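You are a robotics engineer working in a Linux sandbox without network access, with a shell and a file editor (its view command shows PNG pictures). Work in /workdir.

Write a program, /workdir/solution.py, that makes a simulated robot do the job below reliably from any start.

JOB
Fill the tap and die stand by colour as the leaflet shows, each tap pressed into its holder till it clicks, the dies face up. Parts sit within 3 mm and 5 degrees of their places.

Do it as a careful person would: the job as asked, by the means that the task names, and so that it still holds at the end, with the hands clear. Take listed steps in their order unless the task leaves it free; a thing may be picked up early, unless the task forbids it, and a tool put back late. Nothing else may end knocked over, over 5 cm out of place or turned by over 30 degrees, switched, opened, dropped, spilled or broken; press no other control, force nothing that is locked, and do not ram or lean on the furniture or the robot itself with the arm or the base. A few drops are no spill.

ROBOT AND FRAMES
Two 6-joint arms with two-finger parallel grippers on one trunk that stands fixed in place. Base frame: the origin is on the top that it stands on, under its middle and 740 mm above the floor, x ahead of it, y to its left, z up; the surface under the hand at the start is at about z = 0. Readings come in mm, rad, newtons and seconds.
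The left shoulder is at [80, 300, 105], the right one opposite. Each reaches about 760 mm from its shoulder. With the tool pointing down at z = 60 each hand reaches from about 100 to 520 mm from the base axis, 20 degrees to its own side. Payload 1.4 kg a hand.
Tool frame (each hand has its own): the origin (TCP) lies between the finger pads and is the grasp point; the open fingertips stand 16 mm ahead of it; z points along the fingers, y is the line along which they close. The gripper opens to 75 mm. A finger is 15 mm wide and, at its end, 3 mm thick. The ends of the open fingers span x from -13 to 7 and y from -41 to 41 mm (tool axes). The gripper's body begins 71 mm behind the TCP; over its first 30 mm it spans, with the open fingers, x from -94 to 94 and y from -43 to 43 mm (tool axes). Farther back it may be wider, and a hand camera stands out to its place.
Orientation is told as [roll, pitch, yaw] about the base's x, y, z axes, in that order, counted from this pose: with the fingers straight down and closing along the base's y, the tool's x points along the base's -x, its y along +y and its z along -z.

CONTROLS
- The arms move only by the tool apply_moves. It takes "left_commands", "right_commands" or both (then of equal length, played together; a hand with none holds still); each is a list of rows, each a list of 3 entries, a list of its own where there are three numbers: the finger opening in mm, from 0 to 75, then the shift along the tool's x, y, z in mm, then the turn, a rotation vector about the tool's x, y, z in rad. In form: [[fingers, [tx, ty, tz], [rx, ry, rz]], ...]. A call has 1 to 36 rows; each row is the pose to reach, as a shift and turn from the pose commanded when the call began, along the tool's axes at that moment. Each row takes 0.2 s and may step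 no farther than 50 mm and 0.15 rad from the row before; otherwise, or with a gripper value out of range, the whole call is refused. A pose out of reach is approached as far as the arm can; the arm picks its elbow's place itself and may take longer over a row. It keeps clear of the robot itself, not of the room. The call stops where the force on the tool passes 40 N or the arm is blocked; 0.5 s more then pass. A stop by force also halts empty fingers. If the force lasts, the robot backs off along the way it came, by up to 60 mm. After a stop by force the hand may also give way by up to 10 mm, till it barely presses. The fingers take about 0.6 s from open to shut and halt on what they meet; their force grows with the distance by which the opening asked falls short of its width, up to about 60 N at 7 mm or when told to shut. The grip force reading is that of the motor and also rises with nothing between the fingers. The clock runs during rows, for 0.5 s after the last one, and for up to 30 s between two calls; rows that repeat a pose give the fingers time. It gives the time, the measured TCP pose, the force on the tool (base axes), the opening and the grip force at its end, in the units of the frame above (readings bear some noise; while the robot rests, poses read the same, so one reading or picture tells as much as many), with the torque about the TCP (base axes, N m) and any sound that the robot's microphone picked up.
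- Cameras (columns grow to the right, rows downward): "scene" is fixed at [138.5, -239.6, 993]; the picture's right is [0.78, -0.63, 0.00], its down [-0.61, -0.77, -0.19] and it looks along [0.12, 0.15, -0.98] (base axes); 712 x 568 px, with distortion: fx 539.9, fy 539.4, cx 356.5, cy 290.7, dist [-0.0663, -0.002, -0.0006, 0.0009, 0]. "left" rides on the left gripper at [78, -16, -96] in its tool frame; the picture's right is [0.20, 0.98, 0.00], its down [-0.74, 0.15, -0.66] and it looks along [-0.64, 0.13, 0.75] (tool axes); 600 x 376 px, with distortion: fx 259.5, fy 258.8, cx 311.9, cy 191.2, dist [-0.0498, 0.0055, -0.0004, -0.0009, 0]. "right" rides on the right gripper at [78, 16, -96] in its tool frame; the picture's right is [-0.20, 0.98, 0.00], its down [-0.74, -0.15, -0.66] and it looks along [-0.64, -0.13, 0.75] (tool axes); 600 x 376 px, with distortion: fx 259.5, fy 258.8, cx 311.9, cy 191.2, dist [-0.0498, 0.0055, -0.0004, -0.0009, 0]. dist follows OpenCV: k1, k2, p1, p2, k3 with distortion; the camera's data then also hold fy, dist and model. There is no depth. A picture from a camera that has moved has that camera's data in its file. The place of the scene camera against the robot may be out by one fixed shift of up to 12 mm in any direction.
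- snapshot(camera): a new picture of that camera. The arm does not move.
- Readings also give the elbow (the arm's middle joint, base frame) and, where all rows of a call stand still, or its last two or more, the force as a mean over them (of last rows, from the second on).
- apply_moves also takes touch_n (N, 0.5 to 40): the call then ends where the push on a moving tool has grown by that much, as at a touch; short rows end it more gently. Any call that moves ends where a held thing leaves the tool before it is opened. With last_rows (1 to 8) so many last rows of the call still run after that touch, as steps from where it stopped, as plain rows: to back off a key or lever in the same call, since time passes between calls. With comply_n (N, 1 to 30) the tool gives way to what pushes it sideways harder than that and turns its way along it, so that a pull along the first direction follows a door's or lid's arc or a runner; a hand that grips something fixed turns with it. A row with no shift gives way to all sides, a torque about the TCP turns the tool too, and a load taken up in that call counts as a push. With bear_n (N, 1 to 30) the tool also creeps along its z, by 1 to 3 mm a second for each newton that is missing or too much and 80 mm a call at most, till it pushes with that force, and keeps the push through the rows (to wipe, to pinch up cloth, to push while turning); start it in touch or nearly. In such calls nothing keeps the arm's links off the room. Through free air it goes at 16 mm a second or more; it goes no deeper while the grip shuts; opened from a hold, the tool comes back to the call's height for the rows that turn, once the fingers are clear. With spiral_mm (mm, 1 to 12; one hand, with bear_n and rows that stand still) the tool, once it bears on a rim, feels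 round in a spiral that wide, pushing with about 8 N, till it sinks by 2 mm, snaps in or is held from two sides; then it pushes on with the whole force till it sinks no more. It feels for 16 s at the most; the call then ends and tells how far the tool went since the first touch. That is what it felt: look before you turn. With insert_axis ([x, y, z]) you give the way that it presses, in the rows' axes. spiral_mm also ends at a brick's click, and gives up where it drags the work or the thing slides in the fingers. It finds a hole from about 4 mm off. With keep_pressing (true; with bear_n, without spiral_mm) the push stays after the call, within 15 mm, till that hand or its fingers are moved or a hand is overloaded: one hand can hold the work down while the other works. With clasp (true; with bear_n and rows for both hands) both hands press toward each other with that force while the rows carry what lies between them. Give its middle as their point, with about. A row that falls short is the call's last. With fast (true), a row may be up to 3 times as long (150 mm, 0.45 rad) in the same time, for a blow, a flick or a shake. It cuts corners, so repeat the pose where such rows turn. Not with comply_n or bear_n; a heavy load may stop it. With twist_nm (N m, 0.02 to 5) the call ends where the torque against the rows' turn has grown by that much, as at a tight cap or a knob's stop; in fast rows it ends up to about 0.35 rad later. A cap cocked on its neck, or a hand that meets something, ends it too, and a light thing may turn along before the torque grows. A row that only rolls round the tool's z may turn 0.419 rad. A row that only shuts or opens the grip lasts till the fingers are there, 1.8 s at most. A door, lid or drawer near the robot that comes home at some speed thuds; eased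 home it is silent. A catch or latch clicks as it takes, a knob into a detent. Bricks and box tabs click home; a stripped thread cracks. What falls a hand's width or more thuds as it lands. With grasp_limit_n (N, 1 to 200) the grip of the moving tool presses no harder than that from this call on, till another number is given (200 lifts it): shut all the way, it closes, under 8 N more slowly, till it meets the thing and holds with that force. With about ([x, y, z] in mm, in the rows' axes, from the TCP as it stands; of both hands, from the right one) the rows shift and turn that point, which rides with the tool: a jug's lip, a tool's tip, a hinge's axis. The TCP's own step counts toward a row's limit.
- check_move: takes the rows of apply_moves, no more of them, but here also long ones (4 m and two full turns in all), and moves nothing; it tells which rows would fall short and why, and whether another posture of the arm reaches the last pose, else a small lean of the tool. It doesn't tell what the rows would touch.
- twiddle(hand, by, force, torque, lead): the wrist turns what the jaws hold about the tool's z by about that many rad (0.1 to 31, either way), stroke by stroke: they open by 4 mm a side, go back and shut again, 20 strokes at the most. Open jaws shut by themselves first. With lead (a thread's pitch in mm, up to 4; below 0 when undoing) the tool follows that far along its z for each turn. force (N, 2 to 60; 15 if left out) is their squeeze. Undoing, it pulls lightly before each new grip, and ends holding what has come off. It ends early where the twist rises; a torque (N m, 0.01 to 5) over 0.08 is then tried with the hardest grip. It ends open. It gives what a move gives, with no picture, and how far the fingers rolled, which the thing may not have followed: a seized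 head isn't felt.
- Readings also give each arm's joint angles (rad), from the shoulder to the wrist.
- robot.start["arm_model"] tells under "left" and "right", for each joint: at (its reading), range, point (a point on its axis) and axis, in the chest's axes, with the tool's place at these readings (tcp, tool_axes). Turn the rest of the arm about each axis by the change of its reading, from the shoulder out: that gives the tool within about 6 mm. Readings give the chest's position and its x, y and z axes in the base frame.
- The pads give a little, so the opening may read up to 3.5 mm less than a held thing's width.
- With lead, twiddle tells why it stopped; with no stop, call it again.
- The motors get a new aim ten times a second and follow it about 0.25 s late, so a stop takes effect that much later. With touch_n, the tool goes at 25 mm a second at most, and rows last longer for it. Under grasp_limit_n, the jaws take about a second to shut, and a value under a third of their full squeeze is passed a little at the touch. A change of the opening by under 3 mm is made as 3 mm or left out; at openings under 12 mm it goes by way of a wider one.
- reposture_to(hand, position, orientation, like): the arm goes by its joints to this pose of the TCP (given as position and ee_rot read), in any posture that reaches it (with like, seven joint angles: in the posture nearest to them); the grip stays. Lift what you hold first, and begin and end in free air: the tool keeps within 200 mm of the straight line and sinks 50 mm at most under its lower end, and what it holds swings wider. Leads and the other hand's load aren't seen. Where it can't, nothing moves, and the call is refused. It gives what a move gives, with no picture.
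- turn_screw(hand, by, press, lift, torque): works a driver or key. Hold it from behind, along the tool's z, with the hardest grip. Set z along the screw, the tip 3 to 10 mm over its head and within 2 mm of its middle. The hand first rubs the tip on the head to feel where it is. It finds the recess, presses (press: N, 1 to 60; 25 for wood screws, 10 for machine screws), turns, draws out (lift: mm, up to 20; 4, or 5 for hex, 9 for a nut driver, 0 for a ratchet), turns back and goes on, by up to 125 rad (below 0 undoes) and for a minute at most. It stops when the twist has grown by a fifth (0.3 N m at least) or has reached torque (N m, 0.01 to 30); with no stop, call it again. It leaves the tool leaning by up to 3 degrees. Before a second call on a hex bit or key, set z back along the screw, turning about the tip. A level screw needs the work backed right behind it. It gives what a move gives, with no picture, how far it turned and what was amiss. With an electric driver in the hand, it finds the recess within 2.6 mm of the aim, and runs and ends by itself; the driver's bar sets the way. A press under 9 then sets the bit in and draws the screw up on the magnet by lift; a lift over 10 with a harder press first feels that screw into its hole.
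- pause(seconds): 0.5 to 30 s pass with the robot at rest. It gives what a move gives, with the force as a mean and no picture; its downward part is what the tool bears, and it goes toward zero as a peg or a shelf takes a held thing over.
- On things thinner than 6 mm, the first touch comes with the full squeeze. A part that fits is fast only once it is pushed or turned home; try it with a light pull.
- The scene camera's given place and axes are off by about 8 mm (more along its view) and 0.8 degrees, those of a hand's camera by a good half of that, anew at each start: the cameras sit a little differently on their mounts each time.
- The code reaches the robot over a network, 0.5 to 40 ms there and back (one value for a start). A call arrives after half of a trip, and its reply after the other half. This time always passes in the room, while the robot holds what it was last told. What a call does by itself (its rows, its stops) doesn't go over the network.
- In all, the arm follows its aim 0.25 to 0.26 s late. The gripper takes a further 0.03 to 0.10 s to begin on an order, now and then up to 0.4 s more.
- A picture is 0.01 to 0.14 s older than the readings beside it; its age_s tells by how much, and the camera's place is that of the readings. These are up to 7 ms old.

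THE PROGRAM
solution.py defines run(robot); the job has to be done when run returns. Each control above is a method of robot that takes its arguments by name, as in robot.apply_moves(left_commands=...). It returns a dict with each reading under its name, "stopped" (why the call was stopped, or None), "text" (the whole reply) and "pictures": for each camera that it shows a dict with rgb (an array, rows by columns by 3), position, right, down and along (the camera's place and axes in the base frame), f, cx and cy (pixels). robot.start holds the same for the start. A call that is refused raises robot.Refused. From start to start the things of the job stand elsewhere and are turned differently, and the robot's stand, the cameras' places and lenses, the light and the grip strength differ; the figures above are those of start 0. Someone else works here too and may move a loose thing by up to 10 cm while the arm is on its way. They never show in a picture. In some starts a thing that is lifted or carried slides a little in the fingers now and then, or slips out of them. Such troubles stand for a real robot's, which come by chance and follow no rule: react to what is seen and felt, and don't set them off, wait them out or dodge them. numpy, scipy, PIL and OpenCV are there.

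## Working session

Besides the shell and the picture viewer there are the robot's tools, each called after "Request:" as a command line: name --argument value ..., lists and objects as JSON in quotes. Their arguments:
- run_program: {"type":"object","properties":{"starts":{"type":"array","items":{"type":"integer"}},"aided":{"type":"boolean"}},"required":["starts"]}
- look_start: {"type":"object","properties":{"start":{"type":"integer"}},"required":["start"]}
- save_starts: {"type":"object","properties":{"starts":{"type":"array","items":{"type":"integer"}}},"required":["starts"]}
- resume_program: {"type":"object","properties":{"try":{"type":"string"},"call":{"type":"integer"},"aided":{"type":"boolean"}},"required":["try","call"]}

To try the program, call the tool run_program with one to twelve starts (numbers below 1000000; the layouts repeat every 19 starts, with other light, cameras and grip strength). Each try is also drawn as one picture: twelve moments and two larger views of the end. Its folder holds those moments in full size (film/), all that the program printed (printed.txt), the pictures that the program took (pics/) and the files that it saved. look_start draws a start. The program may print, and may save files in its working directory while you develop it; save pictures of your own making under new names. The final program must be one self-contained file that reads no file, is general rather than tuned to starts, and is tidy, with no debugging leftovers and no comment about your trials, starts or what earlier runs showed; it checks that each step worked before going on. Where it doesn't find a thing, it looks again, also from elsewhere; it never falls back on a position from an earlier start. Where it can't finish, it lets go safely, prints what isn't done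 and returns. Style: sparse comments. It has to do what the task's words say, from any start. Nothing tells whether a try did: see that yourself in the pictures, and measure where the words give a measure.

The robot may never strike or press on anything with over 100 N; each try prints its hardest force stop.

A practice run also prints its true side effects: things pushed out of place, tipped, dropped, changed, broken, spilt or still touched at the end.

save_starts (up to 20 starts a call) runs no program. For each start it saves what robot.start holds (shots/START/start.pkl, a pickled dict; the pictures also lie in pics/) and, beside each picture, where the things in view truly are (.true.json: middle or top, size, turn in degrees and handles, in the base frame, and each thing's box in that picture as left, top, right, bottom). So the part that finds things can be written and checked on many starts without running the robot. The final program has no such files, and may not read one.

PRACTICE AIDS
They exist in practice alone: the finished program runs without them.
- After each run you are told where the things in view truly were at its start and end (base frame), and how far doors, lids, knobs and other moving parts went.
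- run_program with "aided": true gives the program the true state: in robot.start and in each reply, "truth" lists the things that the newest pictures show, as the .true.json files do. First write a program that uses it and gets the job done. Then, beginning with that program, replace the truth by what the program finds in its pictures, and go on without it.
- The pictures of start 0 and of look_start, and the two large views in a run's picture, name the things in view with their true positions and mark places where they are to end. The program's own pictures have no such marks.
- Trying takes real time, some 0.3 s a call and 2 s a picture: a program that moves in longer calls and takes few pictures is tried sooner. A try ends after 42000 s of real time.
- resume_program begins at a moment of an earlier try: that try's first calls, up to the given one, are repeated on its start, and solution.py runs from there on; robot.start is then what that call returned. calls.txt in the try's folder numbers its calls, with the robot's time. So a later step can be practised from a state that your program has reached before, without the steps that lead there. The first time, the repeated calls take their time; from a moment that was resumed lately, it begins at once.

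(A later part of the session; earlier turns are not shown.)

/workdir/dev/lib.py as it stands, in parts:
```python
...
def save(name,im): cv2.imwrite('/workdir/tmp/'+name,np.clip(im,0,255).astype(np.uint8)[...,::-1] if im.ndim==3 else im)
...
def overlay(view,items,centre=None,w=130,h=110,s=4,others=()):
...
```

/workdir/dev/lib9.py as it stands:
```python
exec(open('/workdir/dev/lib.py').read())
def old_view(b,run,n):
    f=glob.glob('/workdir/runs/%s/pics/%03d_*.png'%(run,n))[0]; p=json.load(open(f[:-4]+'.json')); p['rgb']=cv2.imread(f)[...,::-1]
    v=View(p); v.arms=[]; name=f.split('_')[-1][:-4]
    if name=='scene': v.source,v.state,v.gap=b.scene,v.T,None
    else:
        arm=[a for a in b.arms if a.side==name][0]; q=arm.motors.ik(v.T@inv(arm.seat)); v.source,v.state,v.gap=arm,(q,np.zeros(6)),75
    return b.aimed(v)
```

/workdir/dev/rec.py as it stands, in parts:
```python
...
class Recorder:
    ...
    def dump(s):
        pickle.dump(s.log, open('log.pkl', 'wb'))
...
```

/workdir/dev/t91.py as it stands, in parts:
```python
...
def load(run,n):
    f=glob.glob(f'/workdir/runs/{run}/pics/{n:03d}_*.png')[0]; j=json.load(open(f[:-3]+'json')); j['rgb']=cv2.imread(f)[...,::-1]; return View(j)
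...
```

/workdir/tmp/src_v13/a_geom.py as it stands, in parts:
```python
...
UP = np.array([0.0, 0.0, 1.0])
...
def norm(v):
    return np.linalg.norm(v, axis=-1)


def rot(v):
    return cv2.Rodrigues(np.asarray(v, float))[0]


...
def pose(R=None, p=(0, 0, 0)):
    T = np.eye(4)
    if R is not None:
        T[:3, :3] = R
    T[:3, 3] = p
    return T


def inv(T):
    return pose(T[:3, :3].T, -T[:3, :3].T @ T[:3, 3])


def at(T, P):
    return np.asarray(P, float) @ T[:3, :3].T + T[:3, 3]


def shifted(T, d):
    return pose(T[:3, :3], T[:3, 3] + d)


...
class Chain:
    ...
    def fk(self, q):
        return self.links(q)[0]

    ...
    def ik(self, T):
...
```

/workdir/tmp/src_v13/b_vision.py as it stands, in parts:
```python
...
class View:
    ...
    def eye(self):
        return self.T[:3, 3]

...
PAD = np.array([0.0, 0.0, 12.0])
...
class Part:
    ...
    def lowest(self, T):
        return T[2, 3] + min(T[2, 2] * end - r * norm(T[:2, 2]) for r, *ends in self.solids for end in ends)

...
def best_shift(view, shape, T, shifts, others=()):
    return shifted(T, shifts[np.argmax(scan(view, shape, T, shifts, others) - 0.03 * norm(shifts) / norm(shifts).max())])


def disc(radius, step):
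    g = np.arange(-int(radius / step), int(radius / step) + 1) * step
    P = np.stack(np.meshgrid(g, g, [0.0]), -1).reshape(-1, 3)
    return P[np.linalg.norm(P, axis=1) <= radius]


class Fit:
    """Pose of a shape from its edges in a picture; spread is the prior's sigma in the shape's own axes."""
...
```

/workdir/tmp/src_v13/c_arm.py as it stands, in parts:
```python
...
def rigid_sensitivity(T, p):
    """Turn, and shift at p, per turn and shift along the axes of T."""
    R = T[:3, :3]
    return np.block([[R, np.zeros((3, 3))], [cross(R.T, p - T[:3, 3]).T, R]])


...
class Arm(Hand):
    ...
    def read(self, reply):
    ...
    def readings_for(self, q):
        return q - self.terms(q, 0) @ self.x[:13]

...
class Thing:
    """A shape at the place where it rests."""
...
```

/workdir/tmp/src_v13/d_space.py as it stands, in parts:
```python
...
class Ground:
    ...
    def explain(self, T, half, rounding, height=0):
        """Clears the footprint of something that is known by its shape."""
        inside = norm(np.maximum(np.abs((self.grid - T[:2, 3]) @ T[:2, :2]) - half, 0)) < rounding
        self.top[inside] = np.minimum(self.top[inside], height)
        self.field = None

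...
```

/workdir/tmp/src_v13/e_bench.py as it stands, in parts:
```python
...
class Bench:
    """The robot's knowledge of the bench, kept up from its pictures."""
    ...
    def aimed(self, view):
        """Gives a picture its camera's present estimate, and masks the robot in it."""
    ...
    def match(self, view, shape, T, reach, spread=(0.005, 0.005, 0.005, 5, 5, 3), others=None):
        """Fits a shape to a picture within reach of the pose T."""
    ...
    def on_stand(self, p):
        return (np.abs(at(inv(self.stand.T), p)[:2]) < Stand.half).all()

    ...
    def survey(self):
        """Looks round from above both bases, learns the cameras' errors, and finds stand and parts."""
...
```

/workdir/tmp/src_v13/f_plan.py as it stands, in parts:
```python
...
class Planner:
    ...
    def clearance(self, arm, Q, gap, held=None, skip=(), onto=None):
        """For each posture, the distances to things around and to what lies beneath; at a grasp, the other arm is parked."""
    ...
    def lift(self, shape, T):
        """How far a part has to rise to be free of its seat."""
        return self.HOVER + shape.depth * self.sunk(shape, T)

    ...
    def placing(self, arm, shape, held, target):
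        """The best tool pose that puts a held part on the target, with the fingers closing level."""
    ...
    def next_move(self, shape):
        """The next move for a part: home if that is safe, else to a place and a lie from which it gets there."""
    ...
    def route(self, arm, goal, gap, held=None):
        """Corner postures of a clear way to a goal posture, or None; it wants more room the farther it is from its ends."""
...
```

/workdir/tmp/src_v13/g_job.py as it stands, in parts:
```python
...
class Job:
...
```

```bash
cd /workdir && cat dev/lib.py dev/ed.py dev/rec.py dev/e10.py; ls shots | tr '\n' ' '; ls runs | awk -F_ '{print $1}' | uniq -c | tail -22 | tr '\n' ';'; sed -n 1197,1503p solution.py
```

```text
import glob,pickle,json,os,sys,time
_src=''.join(open(f).read() for f in sorted(glob.glob('/workdir/src/[a-z]_*.py')))
open('/workdir/tmp/all.py','w').write(_src)
exec(compile(_src,'/workdir/tmp/all.py','exec'))
exec(open('/workdir/dev/rec.py').read())
np.set_printoptions(precision=2,suppress=True,linewidth=170)
def save(name,im): cv2.imwrite('/workdir/tmp/'+name,np.clip(im,0,255).astype(np.uint8)[...,::-1] if im.ndim==3 else im)
def grid(ims,n):
    ims=list(ims)
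    while len(ims)%n: ims.append(ims[0]*0)
    return np.vstack([np.hstack(ims[i:i+n]) for i in range(0,len(ims),n)])
def overlay(view,items,centre=None,w=130,h=110,s=4,others=()):
    if centre is None: x=y=0; w,h=view.size
    else:
        c=view.project(centre); x=int(np.clip(c[0]-w//2,0,view.size[0]-w)); y=int(np.clip(c[1]-h//2,0,view.size[1]-h))
    im=cv2.resize((view.rgb[y:y+h,x:x+w]/np.float32(256))*(0.6+0.4*view.open[y:y+h,x:x+w,None]).astype(np.float32),None,fx=s,fy=s,interpolation=cv2.INTER_CUBIC).clip(0,255).astype(np.uint8)
    for shape,T in items:
        rows=exposed(view,shape,T,others)[0]
        if not len(rows): continue
        for p in view.project(at(T,rows[:,:3])):
            cv2.circle(im,tuple((((p-[x,y]+.5)*s-.5)*16).astype(int).tolist()),20 if s>1 else 12,(255,0,255),-1,cv2.LINE_AA,4)
    return im[::-1,::-1] if view.size[1]<400 else im
class Replay:
    class Refused(Exception): pass
    def __init__(s,run):
        s.log=pickle.load(open(glob.glob(f'/workdir/runs/{run}/log.pkl')[0],'rb')); s.start=s.log[0][2]; s.i=0
    def __getattr__(s,name):
        def call(**kw):
            s.i+=1; assert s.log[s.i][0]==name,(s.i,name,s.log[s.i][0]); return s.log[s.i][2]
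        return call
TRUTH=pickle.load(open('/workdir/tmp/truth.pkl','rb'))
def tname(shape):
    c,k=shape.name.split(); return c+{'die':' banded die','holder':' tap holder','tap':' ringed tap'}[k]
def topmap(b):
    im=np.repeat(np.clip(255-b.ground.top*1.5,0,255)[...,None],3,2).astype(np.uint8).copy()
    im=cv2.resize(im,None,fx=2,fy=2,interpolation=cv2.INTER_NEAREST)
    for s,t in b.things.items():
        p=((t.T[:2,3]-b.ground.grid[0,0])/2.5).astype(int); cv2.circle(im,(int(p[1]),int(p[0])),int(s.radius/2.5),[(220,200,0),(255,0,0),(0,170,0),(0,0,255)][s.colour],1)
    return im[::-1,::-1]
def sub(f,a,b,n=1):
    s=open(f).read(); assert s.count(a)>=1,(f,a)
    if n==1: assert s.count(a)==1,(f,a,s.count(a))
    open(f,'w').write(s.replace(a,b))
def cut(f,a,b,new):
    s=open(f).read(); i=s.index(a); j=s.index(b,i) if b else len(s)
    open(f,'w').write(s[:i]+new+s[j:])
A,B,C,D,E,F,G=['/workdir/src/'+n+'.py' for n in 'a_geom b_vision c_arm d_space e_bench f_plan g_job'.split()]


import pickle, time, traceback
np.set_printoptions(precision=1, suppress=True, linewidth=200)
class Recorder:
    def __init__(s, robot):
        s.robot, s.start, s.Refused, s.log = robot, robot.start, robot.Refused, [('start', {}, robot.start)]
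    def __getattr__(s, name):
        def call(**kw):
            r = getattr(s.robot, name)(**kw); s.log.append((name, kw, r)); return r
        return call
    def dump(s):
        pickle.dump(s.log, open('log.pkl', 'wb'))
REC = None; SHOWN = []; NOTES = []; T0 = time.time()
def say(*a):
    NOTES.append('%4d ' % (len(REC.log) - 1 if REC else 0) + ' '.join(str(round(x, 2) if isinstance(x, float) else x) for x in a))
def describe(G):
    return '(yaw %d tilt %d)' % (np.degrees(np.arctan2(-G[0, 1], G[1, 1])), round(np.degrees(np.arctan2(-G[2, 0], -G[2, 2]))))
def truth(shape):
    c, k = shape.name.split(); name = c + {'die': ' banded die', 'holder': ' tap holder', 'tap': ' ringed tap'}[k]
    for t in REC.log[-1][2].get('truth') or []:
        if t['name'] == name: say('  TRUE', name, t['centre'], 'tilt', t['tilt'], t['foot_top_z'])
def remark(r):
    ex = [l for l in r.get('text', '').split('\n') if not l.startswith(('left_', 'right_', 'chest', 'clock', 'head')) and 'joints allow' not in l and l.strip()]
    if REC and len(REC.log) > 1 and (ex or r.get('stopped')): say('REMARK', r.get('stopped'), ex)
def compare(shape, T, rim):
    tr = {t['name']: t for t in REC.log[-1][2].get('truth') or []}
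    c, k = shape.name.split()
    if k == 'tap' and c + ' ringed tap' in tr and c + ' tap holder' in tr:
        say('  ERR', np.array(tr[c + ' ringed tap']['centre']) - tr[c + ' tap holder']['centre'] - UP * 23 - (at(T, UP * shape.height / 2) - rim))
    name = c + {'die': ' banded die', 'holder': ' tap holder'}.get(k, '')
    if name in tr: say('  ERR', np.array(tr[name]['centre']) - at(T, UP * shape.height / 2), 'rim', rim)
def show(view, items, tag):
    SHOWN.append((len(REC.log) - 1, tag, view.T.copy(), [(s.name, T.copy()) for s, T in items]))
def finish():
    REC.dump(); pickle.dump(SHOWN, open('shown.pkl', 'wb')); open('notes.txt', 'w').write('\n'.join(NOTES) + '\n')
    print('real time %.0f' % (time.time() - T0))
class _P(pickle.Pickler):
    def persistent_id(s, o):
        if isinstance(o, type) and globals().get(o.__name__) is o and o.__module__ == Job.__module__: return o.__name__
        if type(o).__name__ in ('Recorder', 'Dropper') or getattr(o, '__name__', '') == 'watched': return 'REC'
class _U(pickle.Unpickler):
    def persistent_load(s, n): return globals()[n]
def save_state(job, folder='.'):
    job.bench.views = None; field, job.bench.ground.field = job.bench.ground.field, None
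    _P(open('%s/state_%d.pkl' % (folder, len(REC.log) - 1), 'wb')).dump(job)
    job.bench.ground.field = field
def load_state(path):
    job = _U(open(path, 'rb')).load()
    for a in job.bench.arms: a.came_by = a.q[None]
    for s in job.bench.shapes: s.__init__(s.colour)
    job.__dict__.setdefault('fallen', set())
    job.troubles = {}; job.__dict__.pop('travel', None)
    return job


_run = run
def run(robot):
    global REC
    REC = Recorder(robot)
    try: _run(REC)
    except Exception: say(traceback.format_exc()); print(traceback.format_exc()[-400:])
    finish()
0 1 10 11 12 13 14 15 16 17 18 19 2 20 21 22 23 24 25 26 27 28 29 3 30 31 32 33 34 35 36 37 4 5 6 600 601 602 603 604 605 606 607 608 609 610 611 612 613 614 615 616 617 618 619 7 8 9       1 037;      1 038;     10 039;     10 040;     12 041;      2 042;      1 043;     12 044;      1 045;      1 046;      1 047;      1 048;      1 049;      1 050;      4 051;      2 052;     12 053;      2 054;      2 056;      1 057;      2 058;     12 059;# ---------------------------------------------------------------- what is where

class Bench:
    """The robot's knowledge of the bench, kept up from its pictures."""
    RACK_HALF, RACK_HEIGHT, PITCH = np.array([125.0, 24.0]), 27.0, 65.0
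    # Look-out poses about an arm's base: inward heading, radius, height, turn, tilt, finger opening.
    LOOKOUTS = ((0, 280, 170, 0, 15, 75), (5, 200, 170, -50, 5, 55), (10, 150, 155, 0, -3, 75), (30, 240, 190, 0, 20, 30),
                (55, 190, 170, 50, 4, 75), (55, 270, 195, 0, 20, 10), (45, 320, 185, -50, 20, 45), (15, 300, 180, 50, 15, 75),
                (15, 200, 190, 0, 10, 75))

    def __init__(self, robot):
        self.robot, self.scene, self.ground = robot, Camera(), Ground()
        self.arms = [Arm(robot, side) for side in ("right", "left")]
        self.shapes = [kind(colour) for kind in (Die, Holder, Tap) for colour in range(4)]
        self.things, self.last_seen, self.sightings, self.stand, self.rack = {}, {}, [], None, None

    def picture(self, arm=None):
        name = arm.side if arm else "scene"
        view = View(self.robot.snapshot(camera=name)["pictures"][name])
        view.source, view.state, view.gap = (arm, (arm.q, arm.way), arm.gap) if arm else (self.scene, view.T, None)
        view.arms = [(other, other.posture, other.gap) for other in self.arms if other is not arm]
        return self.aimed(view)

    def aimed(self, view):
        """Gives a picture its camera's present estimate, and masks the robot in it."""
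        view.T = view.source.camera(view.state)
        view.open[:] = 1
        if view.source is not self.scene:
            view.source.mask(view, view.gap)
        for arm, q, gap in view.arms:
            centres, radii = arm.balls(q[None], gap)
            balls = list(zip(centres[0], radii)) + [(p, r) for a, b, r in arm.bones(q[None]) for p in np.linspace(a[0], b[0], 8)]
            for p, r in balls:
                if (p - view.eye) @ view.T[:3, 2] > 0.6 * np.linalg.norm(p - view.eye):
                    cv2.circle(view.open, view.project(p).round().astype(int).tolist(), int(r * view.scale(p)), 0, -1)
        return view

    def others(self, shape):
        return [(s, t.T) for s, t in self.things.items() if s is not shape]

    def forget(self, shape):
        self.last_seen[shape] = self.things.pop(shape).T[:3, 3]

    def match(self, view, shape, T, reach, spread=(0.005, 0.005, 0.005, 5, 5, 3), others=None):
        """Fits a shape to a picture within reach of the pose T."""
        others = self.others(shape) if others is None else others
        d = T[:3, 3] - view.eye
        if isinstance(shape, Part):
            if d @ view.T[:3, 2] < 0.5 * norm(d):
                return Fit(view, shape, T, spread, reaches=())
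            if upright(T) and (isinstance(shape, Tap) or self.on_stand(T[:3, 3])):
                others = others + [(Plinth, flat(*T[:2, 3]))]
        if reach:
            step = np.clip(1.6 / view.scale(T[:3, 3]), reach / 20, reach / 2)
            T = best_shift(view, shape, T, disc(reach, step), others)
        back = np.kron(np.eye(2), T[:3, :3].T)
        return Fit(view, shape, T, back @ np.diag(np.square(spread)) @ back.T, others, (4, 3, 2))

    def leeway(self, shape, T):
        """How far a resting part's pose may differ from T, as turns about and shifts along the base's axes."""
        if lying(T):
            return (0.02, 0.02, 0.05, 4, 4, 2) if isinstance(shape, Die) else (0.06, 0.06, 0.12, 4, 4, 2)
        if self.on_stand(T[:3, 3]):
            return 0.04, 0.04, 0.005, 4, 4, 2.5
        return 0.005, 0.005, 0.005, 4, 4, 0.6 if isinstance(shape, Tap) else 2

    @staticmethod
    def sure(fit):
        enough = {Stand: 60, Die: 24, Holder: 26, Tap: 15}[type(fit.shape)] * (0.4 if fit.support > 0.85 else 1)
        return fit.support > 0.5 and fit.count > enough

    def sight_stand(self, view, reach, others=()):
        fit = self.match(view, self.stand.shape, self.stand.T, reach, [0.02] * 3 + [6] * 3, self.others(None) + list(others))
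        if self.sure(fit):
            self.sightings.append(Sighting(self.stand, fit))
            return fit

    def look(self, arm, held=None):
        """Takes a picture with a hand's camera, and learns from all that it shows."""
        view = self.picture(arm)
        carried = [(held[0], arm.T @ held[1])] if held else []
        self.sightings = [s for s in self.sightings if s.source is not arm or np.abs(s.state[0] - arm.q).max() > 0.07]
        self.sight_stand(view, 6, carried)
        for shape, thing in self.things.items():
            if view.scale(thing.T[:3, 3]) > 0.9 and not self.on_stand(thing.T[:3, 3]) and thing.T[2, 2] > 0.99:
                fit = self.match(view, shape, thing.T, 7, others=self.others(shape) + carried)
                if self.sure(fit):
                    self.sightings.append(Sighting(thing, fit))
        adjust(self.sightings, 1)
        self.ground.carve(self.aimed(view))
        return view

    def merit(self, views, shape, T, reach):
        """How strongly the pictures speak for a part at T, and where they put it."""
        total, weights, sum_p = 0.0, 1e-6, T[:3, 3] * 1e-6
        for view in views:
            size = view.scale(T[:3, 3])
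            if size < 0.42 or not view.sees(view.project(at(T, UP * shape.height / 2))):
                continue
            fit = self.match(view, shape, T, reach)
            weight = fit.shown * min(size, 1.2)
            total += weight * np.clip(fit.support - 0.45, -0.1, 1)
            if self.sure(fit):
                weights, sum_p = weights + weight ** 2, sum_p + weight ** 2 * fit.T[:3, 3]
        return total, shifted(T, (sum_p / weights - T[:3, 3]) * (1, 1, 0))

    def refine(self, views, shape, T):
        """One pose from several pictures, each of which may be a little out."""
        for reach in (8, 3, 0):
            H, g = np.diag(1 / np.square([0.25] * 3 + [10] * 3)), np.zeros(6)
            for view in views:
                fit = self.match(view, shape, T, reach, [0.07] * 3 + [4] * 3)
                if fit.support > 0.35:
                    info = np.linalg.inv(np.linalg.inv(fit.info + np.eye(6) * 1e-4) + np.diag(np.square([0.015] * 3 + [1.2] * 3)))
                    D = inv(T) @ fit.T
                    H, g = H + info, g + info @ np.r_[rotvec(D[:3, :3]), D[:3, 3]]
            T = nudged(T, np.linalg.solve(H, g))
        return T

    def rested(self, views, shape, T):
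        """The pose near T in which a part rests on a flat top or in a seat, unless the pictures show it leaning."""
        T = self.refine(views, shape, T)
        mark, ends = at(T, UP * shape.mark), [UP * 0, UP * shape.height]
        levels = (Stand.height, shape.place[2]) if self.on_stand(mark) else (0, shape.rest)
        poses = [flat(*mark[:2], z) for z in levels]
        poses += [shape.laid(*mark[:2], levels[0], np.arctan2(T[1, 2], T[0, 2]), sag) for sag in shape.sags]
        misses = [norm(at(P, ends) - at(T, ends)).max() + shape.slim * norm(P[:3, 2] - T[:3, 2]) / 2 for P in poses]
        level, leaning = poses[np.argmin(misses)], shifted(T, UP * max(-shape.lowest(T), 0))
        if min(misses) < 4 or min(misses) < 14 and self.merit(views, shape, level, 8)[0] > 0.6 * self.merit(views, shape, T, 8)[0]:
            return level
        return leaning

    def plausible(self, shape, T):
        """Whether a part at T is clear of the known things, and has something to rest on."""
        low, room = shape.lowest(T), self.room(at(T, [UP * shape.mark]), shape)[0]
        return room > 1 and (low < 12 or low < 50 and room < shape.height - shape.mark + shape.radius)

    def hunt(self, views, shape, allowed):
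        """Poses in which a fallen part may be: at each unexplained patch of its colour, the attitude that shows best."""
        known = [at(self.stand.T, rectangle(self.stand.shape.label(shape.colour), 15, 31, 0, 2, 2)[:, :3])]
        known += [at(T, np.vstack([(r + 3) * spokes(12)[0] + UP * z for z in (z0 - 2, z1 + 2)]))
                  for other, T in self.others(shape) if other.colour == shape.colour for r, z0, z1 in other.solids]
        shifts, guesses = disc(0.3 * shape.slim + 1.6, 0.15 * shape.slim + 0.75), []
        for view in views:
            for ray, area in view.without(known).blobs(shape.colour):
                depth = (25 - view.eye[2]) / min(ray[2], -0.01)
                p = view.eye + depth * ray
                if view.focal[0] < 0.42 * depth or not 0.15 < area * depth ** 2 / shape.paint < 2.5 or not allowed(p):
                    continue
                poses = [shape.painted_at(p, R, view.eye) for R in attitudes(shape.turn_step)]
                poses.sort(key=lambda T: -scan(view, shape, T, shifts).max() * shape.likeness(view, T))
                poses = [shifted(T, ray * (z - shape.lowest(T)) / ray[2]) for T in poses[:12] for z in (0, 8, 17, 26.5, 36, 46)]
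                scored = [(sum(scan(v, shape, T, shifts).max() * shape.likeness(v, T) for v in views) * (1 - T[2, 3] / 400), T)
                          for T in poses if self.plausible(shape, T)]
                guesses += sorted(scored, key=lambda g: -g[0])[:6]
        for _, T in sorted(guesses, key=lambda g: -g[0])[:20]:
            T = self.rested([view for view in views if view.scale(T[:3, 3]) > 0.42], shape, T)
            if self.plausible(shape, T):
                yield T

    def standing(self, views, shape, allowed):
        """Places, with their merits, where a part may stand on the bench or in the rack."""
        guesses, tried = [], []
        for view in views:
            for p in spots(view, *shape.spot, allowed=allowed):
                fit = self.match(view, shape, flat(p[0], p[1], shape.rest), 12)
                if fit.support > 0.4:
                    guesses.append((fit.count, flat(*fit.T[:2, 3], shape.rest)))
        for _, T in sorted(guesses, key=lambda g: -g[0]):
            if len(tried) < 5 and all(norm(T[:3, 3] - t[:3, 3]) > 12 for _, t in tried):
                tried.append(self.merit(views, shape, T, 8))
        return tried

    def discover(self, views, shape):
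        merit, T = max(self.standing(views, shape, self.ground.near_bare(FIELD)), key=lambda t: t[0], default=(0, None))
        if merit > 0.15:
            self.things[shape] = Thing(shape, T)

    def locate(self, views, shape, guess=None):
        """The merit and pose of the best sign of a part, however it lies: anywhere, or at and round a guess."""

        def allowed(P):
            return self.ground.near_bare(P, 35) & (guess is None or norm((P - at(guess, UP * shape.mark))[..., :2]) < 70)

        tried, poses = self.standing(views, shape, allowed(FIELD)), list(self.hunt(views, shape, allowed))
        for T in poses + [guess] * (guess is not None and bool(self.plausible(shape, guess))):
            tried.append((0.85 * self.merit(views, shape, T, 8)[0] * np.mean([shape.likeness(view, T) for view in views]), T))
        return max(tried, key=lambda t: t[0], default=(0, None))

    def find_rack(self, views, taps):
        """Finds the white rack round any tap that was found, then looks for the others in its holes."""
        seeds = [self.things[tap].T[:2, 3] for tap in taps if tap in self.things]
        yaws = np.radians(range(0, 360, 2))
        poses = [flat(*p, 0, yaw) @ flat(x * self.PITCH, 0) for p in seeds for x in (0.5, 1.5) for yaw in yaws]
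        if not poses:
            return
        poses += [self.rack] * (self.rack is not None)
        top = np.array([(x, y, self.RACK_HEIGHT) for x in range(-117, 118, 13) for y in (-17, 17)])
        beside = np.vstack([top * (1, 1.9, 1), [(x, y, self.RACK_HEIGHT) for x in (-136, 136) for y in range(-16, 17, 4)]])
        score = np.zeros(len(poses))
        for points, weight in ((top, 1), (beside, -0.7)):
            P = np.array([at(T, points) for T in poses])
            for view in views:
                uv = view.project(P)
                score += weight * ((view.kind_at(STEEL, uv) - 0.5) * view.sees(uv)).mean(1)
        if self.rack is not None and score[-1] > score.max() - 0.15 * len(views):
            return
        self.rack = poses[score.argmax()]
        holes = [self.rack @ flat(x * self.PITCH, 0, Tap.rest) for x in (-1.5, -0.5, 0.5, 1.5)]
        for tap in taps:
            if tap not in self.things or min(norm((self.things[tap].T - T)[:2, 3]) for T in holes) > 10:
                self.things.pop(tap, None)
                merit, T = max((self.merit(views, tap, flat(*T[:3, 3]), 8) for T in holes), key=lambda m: m[0])
                if merit > 0.15:
                    self.things[tap] = Thing(tap, T)

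    def calibrate(self, views, reach):
        self.sightings = []
        for view in views:
            self.aimed(view)
            if not self.sight_stand(view, min(reach, 25)) and view.first:
                self.sightings.append(Sighting(self.stand, view.first))
            wide = view.source is not self.scene and view.source is not self.arms[0]
            for thing in self.things.values():
                if view.scale(thing.T[:3, 3]) > 0.42:
                    fit = self.match(view, thing.shape, thing.T, reach if wide else min(reach, 10))
                    if self.sure(fit):
                        self.sightings.append(Sighting(thing, fit))
        adjust(self.sightings)
        for view in views:
            self.aimed(view)

    def chart(self, views):
        self.ground = Ground()
        for view in views:
            self.ground.carve(view)

    def explain(self):
        """Takes what is known by its shape, and the room that the arms themselves take up, out of the height map."""
        if self.rack is not None:
            self.ground.explain(self.rack, self.RACK_HALF, 16)
        self.ground.explain(self.stand.T, Stand.half, 12)
        self.ground.explain(self.stand.T, Stand.half + (-45, 30), 10, 10)
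        self.ground.explain(flat(-30, 20), (50, 420), 10, 60)
        for arm in self.arms:
            self.ground.explain(flat(*arm.chain.base), (40, 100), 10, 10)
            self.ground.explain(flat(*arm.chain.base), 0, 125, 10)
            for lookout in self.LOOKOUTS:
                self.ground.explain(flat(*arm.lookout(*lookout[:5])[:2, 3]), 0, 110, lookout[2] - 30)
        for shape, thing in self.things.items():
            for z in np.linspace(0, shape.height, 5):
                self.ground.explain(flat(*at(thing.T, UP * z)[:2]), 0, shape.radius + 12)

    def home(self, shape):
        """Where a part belongs."""
        return flat(*at(self.stand.T, shape.place))

    def on_stand(self, p):
        return (np.abs(at(inv(self.stand.T), p)[:2]) < Stand.half).all()

    def room(self, P, shape):
        """How far some points are from stand, rack and the other parts."""
        room = box_distance(P, self.stand.T, Stand.half, Stand.height)
        if self.rack is not None:
            room = np.minimum(room, box_distance(P, self.rack, self.RACK_HALF, self.RACK_HEIGHT))
        for other, T in self.others(shape):
            room = np.minimum(room, part_distance(P, other, T))
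        return room

    def survey(self):
        """Looks round from above both bases, learns the cameras' errors, and finds stand and parts."""
        views, self.rack = [], None
        for arm in self.arms[::-1]:
            for i, lookout in enumerate(self.LOOKOUTS):
                arm.opening = lookout[5]
                arm.run([arm.chain.ik(arm.lookout(*lookout[:5]))])
                views += [self.picture(source) for source in [arm] + [None] * (i in (2, 5, 8))]
        for arm in self.arms:
            arm.fit_mount([(view, view.gap) for view in views if view.source is arm])
        stand = Stand()
        for view in views:
            fit = find_stand(self.aimed(view), stand)
            view.first = fit if fit and self.sure(fit) else None
        fits = [view.first for view in views if view.first]
        if not fits:
            return False
        middle = min(fits, key=lambda f: sum(np.linalg.norm(f.T[:3, 3] - g.T[:3, 3]) for g in fits)).T
        self.stand = Thing(stand, flat(*middle[:2, 3], 0, np.arctan2(middle[1, 0], middle[0, 0])))
        adjust([Sighting(self.stand, fit) for fit in fits if np.linalg.norm(fit.T[:3, 3] - middle[:3, 3]) < 90])
        self.calibrate(views, 12)
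        trusted = [view for view in views if view.source is not self.arms[1]]
        self.chart(trusted)
        for shape in self.shapes:
            self.discover(trusted[::2], shape)
        self.calibrate(views, 35)
        self.calibrate(views, 10)
        self.chart(views)
        for shape in self.shapes:
            self.things.pop(shape, None)
            self.discover(views, shape)
        self.find_rack(views, self.shapes[8:])
        self.calibrate(views, 6)
        self.chart(views)
        self.explain()
        return True
```

```bash
cd /workdir && export OMP_NUM_THREADS=1 OPENBLAS_NUM_THREADS=1 && cat > dev/lib10.py <<'E'
exec(open('/workdir/dev/lib9.py').read())
class R0:
    def __init__(s,n): s.start=pickle.load(open('/workdir/shots/%d/start.pkl'%(n%19),'rb'))
def pics(run):
    return sorted((int(os.path.basename(f).split('_')[0]),os.path.basename(f).split('_')[1][:-4]) for f in glob.glob('/workdir/runs/%s/pics/*.png'%run))
def old_bench(run):
    """bench after a replayed survey"""
    b=Bench(R0(int(run.split('start')[1]))); P=[p for p in pics(run) if p[0]>0][:24]; it=iter(P)
    def picture(arm=None):
        n,name=next(it); assert name==(arm.side if arm else 'scene'),(n,name)
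        v=old_view(b,run,n)
        if arm:
            v.gap=arm.opening; way=np.sign(v.state[0]-arm.q); arm.q=v.state[0]; arm.way=way; v.state=(arm.q,way); arm.gap=arm.opening
        v.arms=[(o,o.posture,o.gap) for o in b.arms if o is not arm]
        return b.aimed(v)
    b.picture=picture
    for a in b.arms: a.run=lambda c:None
    b.survey()
    return b
def at_pic(b,run,n,gap=75):
    v=old_view(b,run,n); v.gap=gap
    if v.source is not b.scene: v.source.q,v.source.way,v.source.gap=v.state[0],np.zeros(6),gap
    return b.aimed(v)
E
cat > dev/t106.py <<'E'
exec(open('/workdir/dev/lib10.py').read())
run='059_start483'
b=old_bench(run); arm=b.arms[0]; shape=b.shapes[9]
v=at_pic(b,run,359,13)
fit=b.match(v,shape,b.things[shape].T,12); print(fit.support,fit.count)
held=inv(arm.T)@fit.T; print(held, 'pad on tap',at(inv(held),PAD))
ims=[overlay(v,[(shape,fit.T)],at(fit.T,UP*50),150,190,2)]
for n in (364,380,396,405):
    v=at_pic(b,run,n,13); G=arm.T@pose(None,PAD); res=[]
    for turn in np.arange(-0.4,0.41,0.1):
        T=G@pose(rot([0,turn,0]))@inv(G)@arm.T@held
        shifts=disc(30,1.0)[:,[0,2,1]]@G[:3,:3].T
        T=best_shift(v,shape,T,shifts)
        S=np.kron(np.eye(2),T[:3,:3].T)@rigid_sensitivity(G,T[:3,3])
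        f=Fit(v,shape,T,S@np.diag(np.square([0.01,0.025,0.01,3,0.5,3]))@S.T,[],(4,3,2))
        res.append((f.support,f.count,turn,f)); print(n,'%.2f'%turn,'%.2f %.1f'%(f.support,f.count),at(inv(f.T)@arm.T,PAD))
    f=max(res,key=lambda r:r[0]*r[1])[3]
    ims.append(overlay(v,[(shape,f.T)],at(f.T,UP*50),150,190,2))
save('a.png',np.hstack(ims))
E
python3 dev/t106.py
```

```text
0.8079732897128651 27.471091850237414
[[-0.17 -0.97 -0.18 14.67]
 [-0.99  0.17  0.   -0.28]
 [ 0.03  0.18 -0.98 89.5 ]
 [ 0.    0.    0.    1.  ]] pad on tap [-0.18  0.48 78.87]
364 -0.40 0.57 13.6 [ 4.03 27.37 90.5 ]
364 -0.30 0.54 13.0 [  1.91  10.28 107.15]
364 -0.20 0.20 4.7 [ 3.74 24.14 88.45]
364 -0.10 0.26 7.7 [ 4.36 29.32 68.85]
364 -0.00 0.28 10.1 [ 1.08  6.94 97.78]
364 0.10 0.30 10.7 [ 1.04  4.75 95.38]
364 0.20 0.28 11.0 [ -0.66  -4.11 101.85]
364 0.30 0.29 11.7 [ -1.85 -10.23 102.93]
364 0.40 0.23 9.1 [-1.26 -6.71 95.29]
380 -0.40 0.58 14.0 [  0.31  -1.98 107.48]
380 -0.30 0.62 16.0 [-0.93 -6.52 88.12]
380 -0.20 0.36 8.7 [ 4.49 29.67 71.38]
380 -0.10 0.39 10.8 [ 3.12 22.11 85.58]
380 -0.00 0.43 14.3 [ 2.58 18.15 90.06]
380 0.10 0.33 12.0 [  0.74   8.29 100.45]
380 0.20 0.19 7.3 [ -0.42  -0.41 107.67]
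380 0.30 0.23 9.2 [ -0.85  -2.52 104.58]
380 0.40 0.24 9.5 [ -1.82 -10.02 106.43]
396 -0.40 0.76 16.0 [-0.03 -2.67 88.2 ]
396 -0.30 0.57 15.8 [-0.66 -5.97 88.21]
396 -0.20 0.40 9.6 [ 5.56 32.18 74.39]
396 -0.10 0.41 12.0 [ 3.64 22.62 88.14]
396 -0.00 0.35 11.3 [ 2.64 16.44 95.6 ]
396 0.10 0.34 12.4 [  1.19   9.08 103.06]
396 0.20 0.26 10.0 [ -0.29   0.86 107.54]
396 0.30 0.30 12.0 [ -1.08  -4.58 108.32]
396 0.40 0.34 13.4 [ -1.5   -5.17 103.73]
405 -0.40 0.79 19.0 [ 3.12 25.67 92.22]
405 -0.30 0.50 12.0 [  2.6   21.17 100.48]
405 -0.20 0.32 7.7 [ 4.36 27.89 62.45]
405 -0.10 0.36 12.0 [ 3.71 24.38 60.38]
405 -0.00 0.39 14.0 [ 3.42 21.91 65.13]
405 0.10 0.28 11.0 [ -2.62 -13.88 102.06]
405 0.20 0.33 13.0 [ -3.36 -19.19 101.5 ]
405 0.30 0.23 9.3 [ -2.56 -13.46 105.48]
405 0.40 0.22 8.8 [ -2.44 -12.    94.49]
```

View /workdir/tmp/a.png

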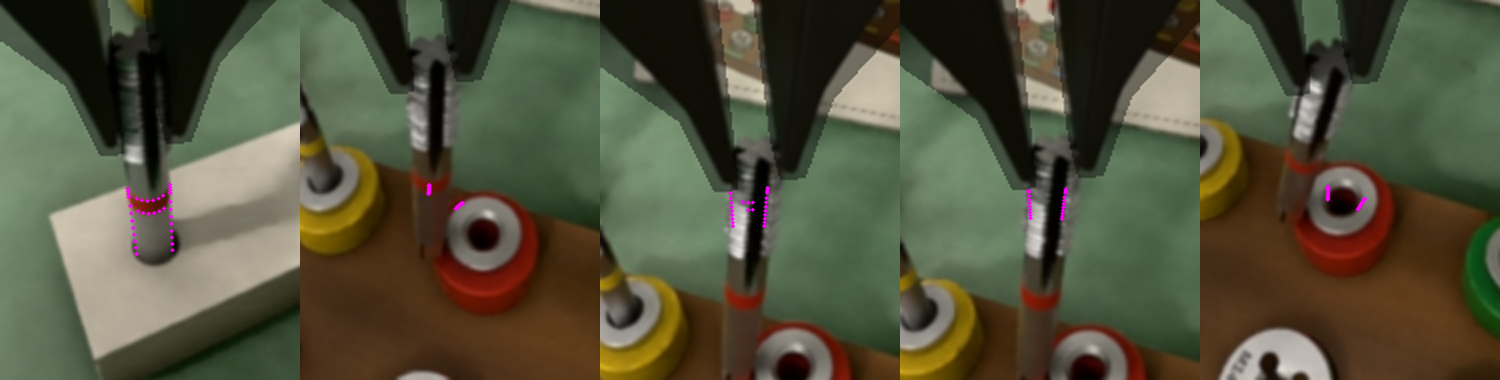

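```bash
cd /workdir && export OMP_NUM_THREADS=1 OPENBLAS_NUM_THREADS=1 && cat > dev/t107.py <<'E'
exec(open('/workdir/dev/lib10.py').read())
for run in sys.argv[1:]:
    b=old_bench(run); job=Job.__new__(Job); job.bench=b; pl=Planner(b); out=[]
    del b.picture
    for a in b.arms: del a.run; a.q=a.readings_for(a.chain.ik(a.parking)); a.way=np.zeros(6)
    for shape in b.shapes:
        for step in range(4):
            if shape not in b.things: break
            b.explain(); m=pl.next_move(shape)
            if not m.arm: break
            T=b.things.pop(shape).T; arm=m.arm
            start=shifted(m.grasp,UP*pl.lift(shape,T)); goal=shifted(pl.placing(arm,shape,m.held,m.target)[1],UP*pl.lift(shape,m.target))
            out.append(dict(side=arm.side,shape=b.shapes.index(shape),held=m.held,start=arm.chain.ik(start),goal=arm.chain.ik(goal),things={b.shapes.index(s):t.T for s,t in b.things.items()},a=T[:3,3],b=m.target[:3,3]))
            b.things[shape]=Thing(shape,m.target)
            if b.on_stand(m.target[:3,3]): break
    b.sightings=[]; b.robot=None
    for a in b.arms: a.robot=a.reply=None
    pickle.dump((b,out),open('/workdir/tmp/carry_%s.pkl'%run[-3:],'wb')); print(run,len(out),flush=True)
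E
(python3 dev/t107.py 059_start483 059_start484 059_start485 059_start486 059_start487 059_start488 > tmp/o1.txt 2>&1 &  python3 dev/t107.py 059_start489 059_start490 059_start491 059_start492 059_start493 059_start494 > tmp/o2.txt 2>&1; wait); cat tmp/o1.txt tmp/o2.txt
```

```text
059_start483 14
059_start484 16
059_start485 15
059_start486 16
059_start487 14
059_start488 13
059_start489 13
059_start490 14
059_start491 12
059_start492 16
059_start493 15
059_start494 14
```

```bash
cd /workdir && export OMP_NUM_THREADS=1 OPENBLAS_NUM_THREADS=1 && cat > dev/t108.py <<'E'
exec(open('/workdir/dev/lib10.py').read())
rows=[]; t0=time.time(); verbose='-v' in sys.argv
for f in sorted(glob.glob('/workdir/tmp/carry_*.pkl')):
    b,out=pickle.load(open(f,'rb')); pl=Planner(b)
    for c in out:
        arm=[a for a in b.arms if a.side==c['side']][0]; shape=b.shapes[c['shape']]
        for a in b.arms: a.q=a.readings_for(a.chain.ik(a.parking)); a.came_by=a.q[None]
        b.things={b.shapes[i]:Thing(b.shapes[i],T) for i,T in c['things'].items()}
        arm.q=arm.readings_for(c['start']); t=time.time()
        way=pl.route(arm,c['goal'],2*shape.radius,(shape,c['held'])); t=time.time()-t
        if way is None: print('none',f[-7:-4],shape.name); continue
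        Q=np.vstack([np.linspace(p,q,int(norm((p-q)*Planner.LEVERS)/8)+2) for p,q in zip(np.vstack([c['start'],way]),way)])
        Ts=[arm.chain.fk(q)@c['held'] for q in Q]; z=np.array([shape.lowest(T) for T in Ts]); P=np.array([T[:3,3] for T in Ts])
        L=norm(np.diff(P,axis=0)).sum(); cl=pl.clearance(arm,Q,2*shape.radius,(shape,c['held']))
        rows.append((c['shape']//4,z.max(),z.mean(),L,norm((c['a']-c['b'])[:2]),len(way),t,cl[0].min(),cl[0][len(Q)//4:-len(Q)//4].min()))
        if verbose and z.max()>170: print(f[-7:-4],shape.name,c['side'],c['a'],c['b'],np.array(rows[-1]))
rows=np.array(rows)
for k in range(3):
    r=rows[rows[:,0]==k]; print(k,len(r),'max',np.percentile(r[:,1],[10,50,75,90,100]),'mean',np.percentile(r[:,2],[10,50,75,90,100]),'L',r[:,3].mean().round(),r[:,4].mean().round(),'corners',r[:,5].mean().round(2),'t',r[:,6].mean().round(2),r[:,6].max().round(1),'clear',np.percentile(r[:,8],[0,10,50]))
E
python3 dev/t108.py -v
```

```text
483 yellow die left [398.87 279.93   0.  ] [292.14 -43.83  22.  ] [  0.   195.44 113.79 498.94 340.89   2.     0.57  25.19  34.25]
483 red die left [235.6  131.82   0.  ] [ 293.44 -108.82   22.  ] [  0.   175.79 118.02 484.63 247.49   3.     0.62  23.04  26.42]
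483 green die left [454.06 155.87   0.  ] [120. -45.   0.] [  0.   204.12 106.73 640.56 389.8    2.     0.51  20.28  39.06]
483 blue die right [103.23 105.14   0.  ] [ 296.2  -247.79   22.  ] [  0.   224.99 130.14 779.91 402.24   4.     0.62  18.22  53.58]
484 yellow die left [505.   223.69   0.  ] [345.57 -59.3   22.  ] [  0.   277.96 144.67 723.63 324.81   2.     0.53  24.97  44.18]
484 red die right [394.19 119.02   0.  ] [ 342.9  -124.25   22.  ] [  0.   270.53 153.39 610.74 248.62   2.     0.54  22.21  58.23]
484 blue holder right [ 478.38 -403.54    0.  ] [150. 105.   0.] [  1.   228.07 107.22 968.6  605.35   2.     0.65  23.47  32.84]
484 blue holder right [150. 105.   0.] [ 397.14 -265.59    6.  ] [  1.   258.66 147.45 680.91 445.44   2.     0.68  21.03  59.32]
485 red die right [289.15  66.49   0.  ] [ 336.19 -167.1    22.  ] [  0.   309.76 157.55 743.76 238.28   2.     0.45  23.04  36.32]
485 green die right [402.5   86.99   0.  ] [ 335.92 -234.1    22.  ] [   0.    478.5   252.61 1083.72  327.93    2.      0.53   25.71   42.98]
485 blue die right [201.01  94.8    0.  ] [ 335.63 -306.1    22.  ] [   0.    492.15  249.25 1207.49  422.9     2.      0.53   24.12   39.15]
485 yellow holder right [150.  75.   0.] [ 396.45 -102.35    6.  ] [  1.   172.55  92.77 513.08 303.63   2.     0.6   24.06  24.06]
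485 red holder right [ 574.3  -409.22    0.  ] [150.  75.   0.] [  1.   180.35 107.88 856.74 643.82   5.     0.72  11.98  43.78]
485 red holder right [150.  75.   0.] [ 396.19 -167.35    6.  ] [  1.   190.   121.72 638.92 345.46   3.     0.59  25.25  25.25]
485 blue holder right [ 435.16 -431.91    0.  ] [150.  75.   0.] [  1.   207.71 107.15 903.57 581.61   2.     0.68  17.01  27.22]
486 yellow die right [577.87  79.35   0.  ] [180. -30.   0.] [  0.   276.14 136.56 733.74 412.62   3.     0.66  19.65  41.12]
486 yellow die right [180. -30.   0.] [342.81 -99.38  22.  ] [  0.   206.53 119.66 444.95 176.98   2.     0.46  24.86  43.13]
486 red die right [298.43  73.99   0.  ] [ 342.69 -164.38   22.  ] [  0.   188.9  112.58 508.73 242.44   3.     0.54  20.75  24.96]
486 green die left [486.9  96.9   0. ] [135. -75.   0.] [  0.   276.96 149.69 718.36 391.64   2.     0.53  26.73  41.72]
486 blue die right [150.65  48.38   0.  ] [ 342.43 -303.38   22.  ] [   0.    450.26  238.6  1087.58  400.64    2.      0.55   23.4    28.7 ]
486 green holder right [ 338.59 -439.73    0.  ] [180.  75.   0.] [  1.   175.54 114.5  939.78 538.61   3.     0.68   9.1   54.54]
486 green holder right [180.  75.   0.] [ 402.57 -231.49    6.  ] [  1.   273.04 154.51 656.71 378.77   2.     0.63  26.81  55.28]
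486 blue holder right [ 484.21 -433.82    0.  ] [180.  75.   0.] [   1.    351.33  170.75 1243.    592.82    2.      0.81   16.93   35.7 ]
486 blue holder right [180.  75.   0.] [ 402.43 -303.49    6.  ] [   1.    338.69  168.3  1003.29  439.01    2.      0.75   20.99   84.44]
486 blue tap right [333.21   6.61   5.  ] [ 402.43 -303.49   28.  ] [  2.   186.83 112.74 531.59 317.73   3.     0.44  14.6   37.12]
487 yellow die right [ 515.01 -102.97    0.  ] [ 334.01 -299.02   22.  ] [  0.   196.92 110.92 481.18 266.83   2.     0.5   26.15  45.17]
487 red die right [ 271.99 -108.92    0.  ] [ 334.27 -364.02   22.  ] [  0.   208.35 118.96 505.95 262.59   2.     0.43  27.5   28.7 ]
487 blue die right [ 134.51 -134.1     0.  ] [ 334.84 -503.02   22.  ] [  0.   336.67 178.5  893.79 419.8    2.     0.66  24.26  60.58]
487 yellow holder right [ 209.11 -611.55    0.  ] [195.  15.   0.] [  1.   286.53 167.03 977.21 626.71   2.     0.81  17.92  73.75]
487 yellow holder right [195.  15.   0.] [ 394.01 -298.78    6.  ] [  1.   188.8  108.99 631.29 371.57   4.     0.62  36.09  37.37]
487 blue holder right [ 336.01 -615.19    0.  ] [195.  15.   0.] [  1.   216.95 120.13 931.3  645.78   2.     2.65   9.01  36.14]
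487 blue holder right [195.  15.   0.] [ 394.84 -502.78    6.  ] [   1.    392.95  204.91 1131.26  555.      2.      0.62   20.91   98.8 ]
487 blue tap right [ 322.2  -193.32    5.  ] [ 394.84 -502.78   28.  ] [  2.   223.19 136.2  537.73 317.87   2.     0.45  14.6   37.04]
488 yellow die left [520.18  72.45   0.  ] [ 339.4  -100.94   22.  ] [  0.   196.   108.79 620.03 250.48   3.     0.49  25.66  35.71]
488 red die right [365.89  80.24   0.  ] [ 338.87 -165.93   22.  ] [  0.   294.66 160.44 648.85 247.65   2.     0.51  18.9   75.89]
488 blue die right [155.88 -23.61   0.  ] [ 337.73 -304.93   22.  ] [  0.   308.07 174.45 749.93 334.98   3.     0.49  23.03  94.12]
489 yellow die left [484.32 102.64   0.  ] [ 335.12 -101.67   22.  ] [  0.   346.34 178.49 797.12 252.99   3.     0.45  23.92  47.98]
489 green die right [418.39  80.8    0.  ] [ 334.96 -233.67   22.  ] [   0.    488.81  259.42 1106.59  325.36    2.      0.52   14.31   31.55]
489 red holder right [ 502.25 -456.07    0.  ] [165.  60.   0.] [  1.   277.44 139.71 979.79 616.5    2.     0.66  14.07  46.56]
489 red holder right [165.  60.   0.] [ 395.04 -166.75    6.  ] [  1.   197.52 112.16 485.86 323.01   2.     0.5   27.37  30.17]
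490 yellow die left [460.15 180.84   0.  ] [282.9  -55.04  22.  ] [  0.   293.9  151.37 737.59 295.06   2.     0.39  27.45  50.31]
490 green die left [375.02 148.35   0.  ] [150. -75.   0.] [  0.   198.91 104.71 580.7  317.04   2.     0.4   32.83  36.11]
490 blue die left [ 33.85 112.38   0.  ] [120. -75.   0.] [   0.    472.21  215.44 1105.22  206.23    5.      1.4    24.59   26.3 ]
490 green tap right [377.71  51.66   5.  ] [ 339.21 -188.65   28.  ] [  2.   209.48 132.73 482.46 243.38   2.     0.36  14.6   44.56]
490 blue tap right [247.72  63.81   5.  ] [ 337.21 -260.62   28.  ] [  2.   251.01 142.44 763.86 336.55   2.     0.39  14.6   65.51]
491 yellow die left [481.21 183.8    0.  ] [ 331.98 -100.93   22.  ] [  0.   339.53 167.12 835.37 321.47   2.     0.47  32.29  49.96]
491 red die right [299.49 103.     0.  ] [ 331.21 -165.93   22.  ] [  0.   352.81 180.04 781.93 270.79   2.     1.66  20.38  76.79]
491 green die right [413.14  84.22   0.  ] [ 330.42 -232.93   22.  ] [  0.   212.01 123.74 689.17 327.76   2.     0.59  23.47  25.84]
491 blue die right [100.25  55.64   0.  ] [ 329.57 -304.92   22.  ] [  0.   264.16 172.97 868.24 427.3    4.     1.91  22.91  29.9 ]
492 yellow die left [655.19   7.85   0.  ] [ 135. -105.    0.] [   0.    406.38  226.56 1149.43  532.29    4.      2.05   12.62   44.68]
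492 red die right [338.55  86.53   0.  ] [ 339.64 -164.19   22.  ] [  0.   180.27 107.01 429.72 250.73   2.     0.58  25.16  28.7 ]
492 green die left [532.41  36.85   0.  ] [ 195. -120.    0.] [  0.   205.82 127.27 579.27 372.08   3.     0.61  33.3   41.07]
492 blue die right [180.  90.   0.] [ 339.95 -303.19   22.  ] [  0.   328.6  178.92 856.36 424.48   2.     0.59  23.96  47.33]
492 blue holder right [ 480.17 -435.55    0.  ] [180.  90.   0.] [  1.   207.3  107.89 875.74 605.23   2.     0.63  15.66  36.34]
492 blue holder right [180.  90.   0.] [ 399.95 -303.06    6.  ] [   1.    335.54  158.02 1021.04  450.41    2.      0.56   20.98   47.74]
493 yellow die left [567.32  19.39   0.  ] [120. -15.   0.] [  0.   265.86 129.17 753.85 448.64   3.     0.65  22.33  39.52]
493 red die right [330.86  87.99   0.  ] [ 339.83 -171.72   22.  ] [  0.   196.22 118.51 524.72 259.86   2.     0.57  27.34  31.73]
493 green die left [430.58  86.01   0.  ] [105. -75.   0.] [  0.   289.01 148.8  813.55 363.22   2.     0.56  22.21  25.22]
493 blue holder right [ 368.54 -426.1     0.  ] [165.  90.   0.] [  1.   226.97 113.34 938.99 554.78   2.     0.76  16.59  41.67]
493 blue holder right [165.  90.   0.] [ 396.93 -311.94    6.  ] [  1.   256.67 146.25 694.36 464.05   2.     0.6   20.96  50.24]
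493 blue tap right [293.24  -1.83   5.  ] [ 396.93 -311.94   28.  ] [  2.   182.09 109.52 530.21 326.99   3.     0.43  14.6   27.42]
494 red die left [224.1  152.63   0.  ] [ 343.21 -116.22   22.  ] [  0.   183.85 120.35 460.38 294.05   2.     0.51  31.52  49.99]
494 green die left [416.47 152.27   0.  ] [120. -15.   0.] [  0.   299.98 168.14 803.91 340.41   3.     0.56  21.26  51.72]
0 63 max [ 75.16 196.22 291.45 351.52 492.15] mean [ 47.34 113.79 155.47 179.81 259.42] L 607.0 304.0 corners 2.52 t 0.59 2.0 clear [23.29 25.68 36.11]
1 61 max [ 40.   118.42 190.   273.04 392.95] mean [ 29.18  75.59 107.89 147.45 204.91] L 489.0 323.0 corners 2.02 t 0.57 2.7 clear [23.5  26.24 40.76]
2 48 max [ 75.78  91.27 113.23 167.04 251.01] mean [ 65.74  71.49  82.65 107.73 142.44] L 305.0 227.0 corners 2.02 t 0.42 0.6 clear [20.23 25.14 32.37]
```

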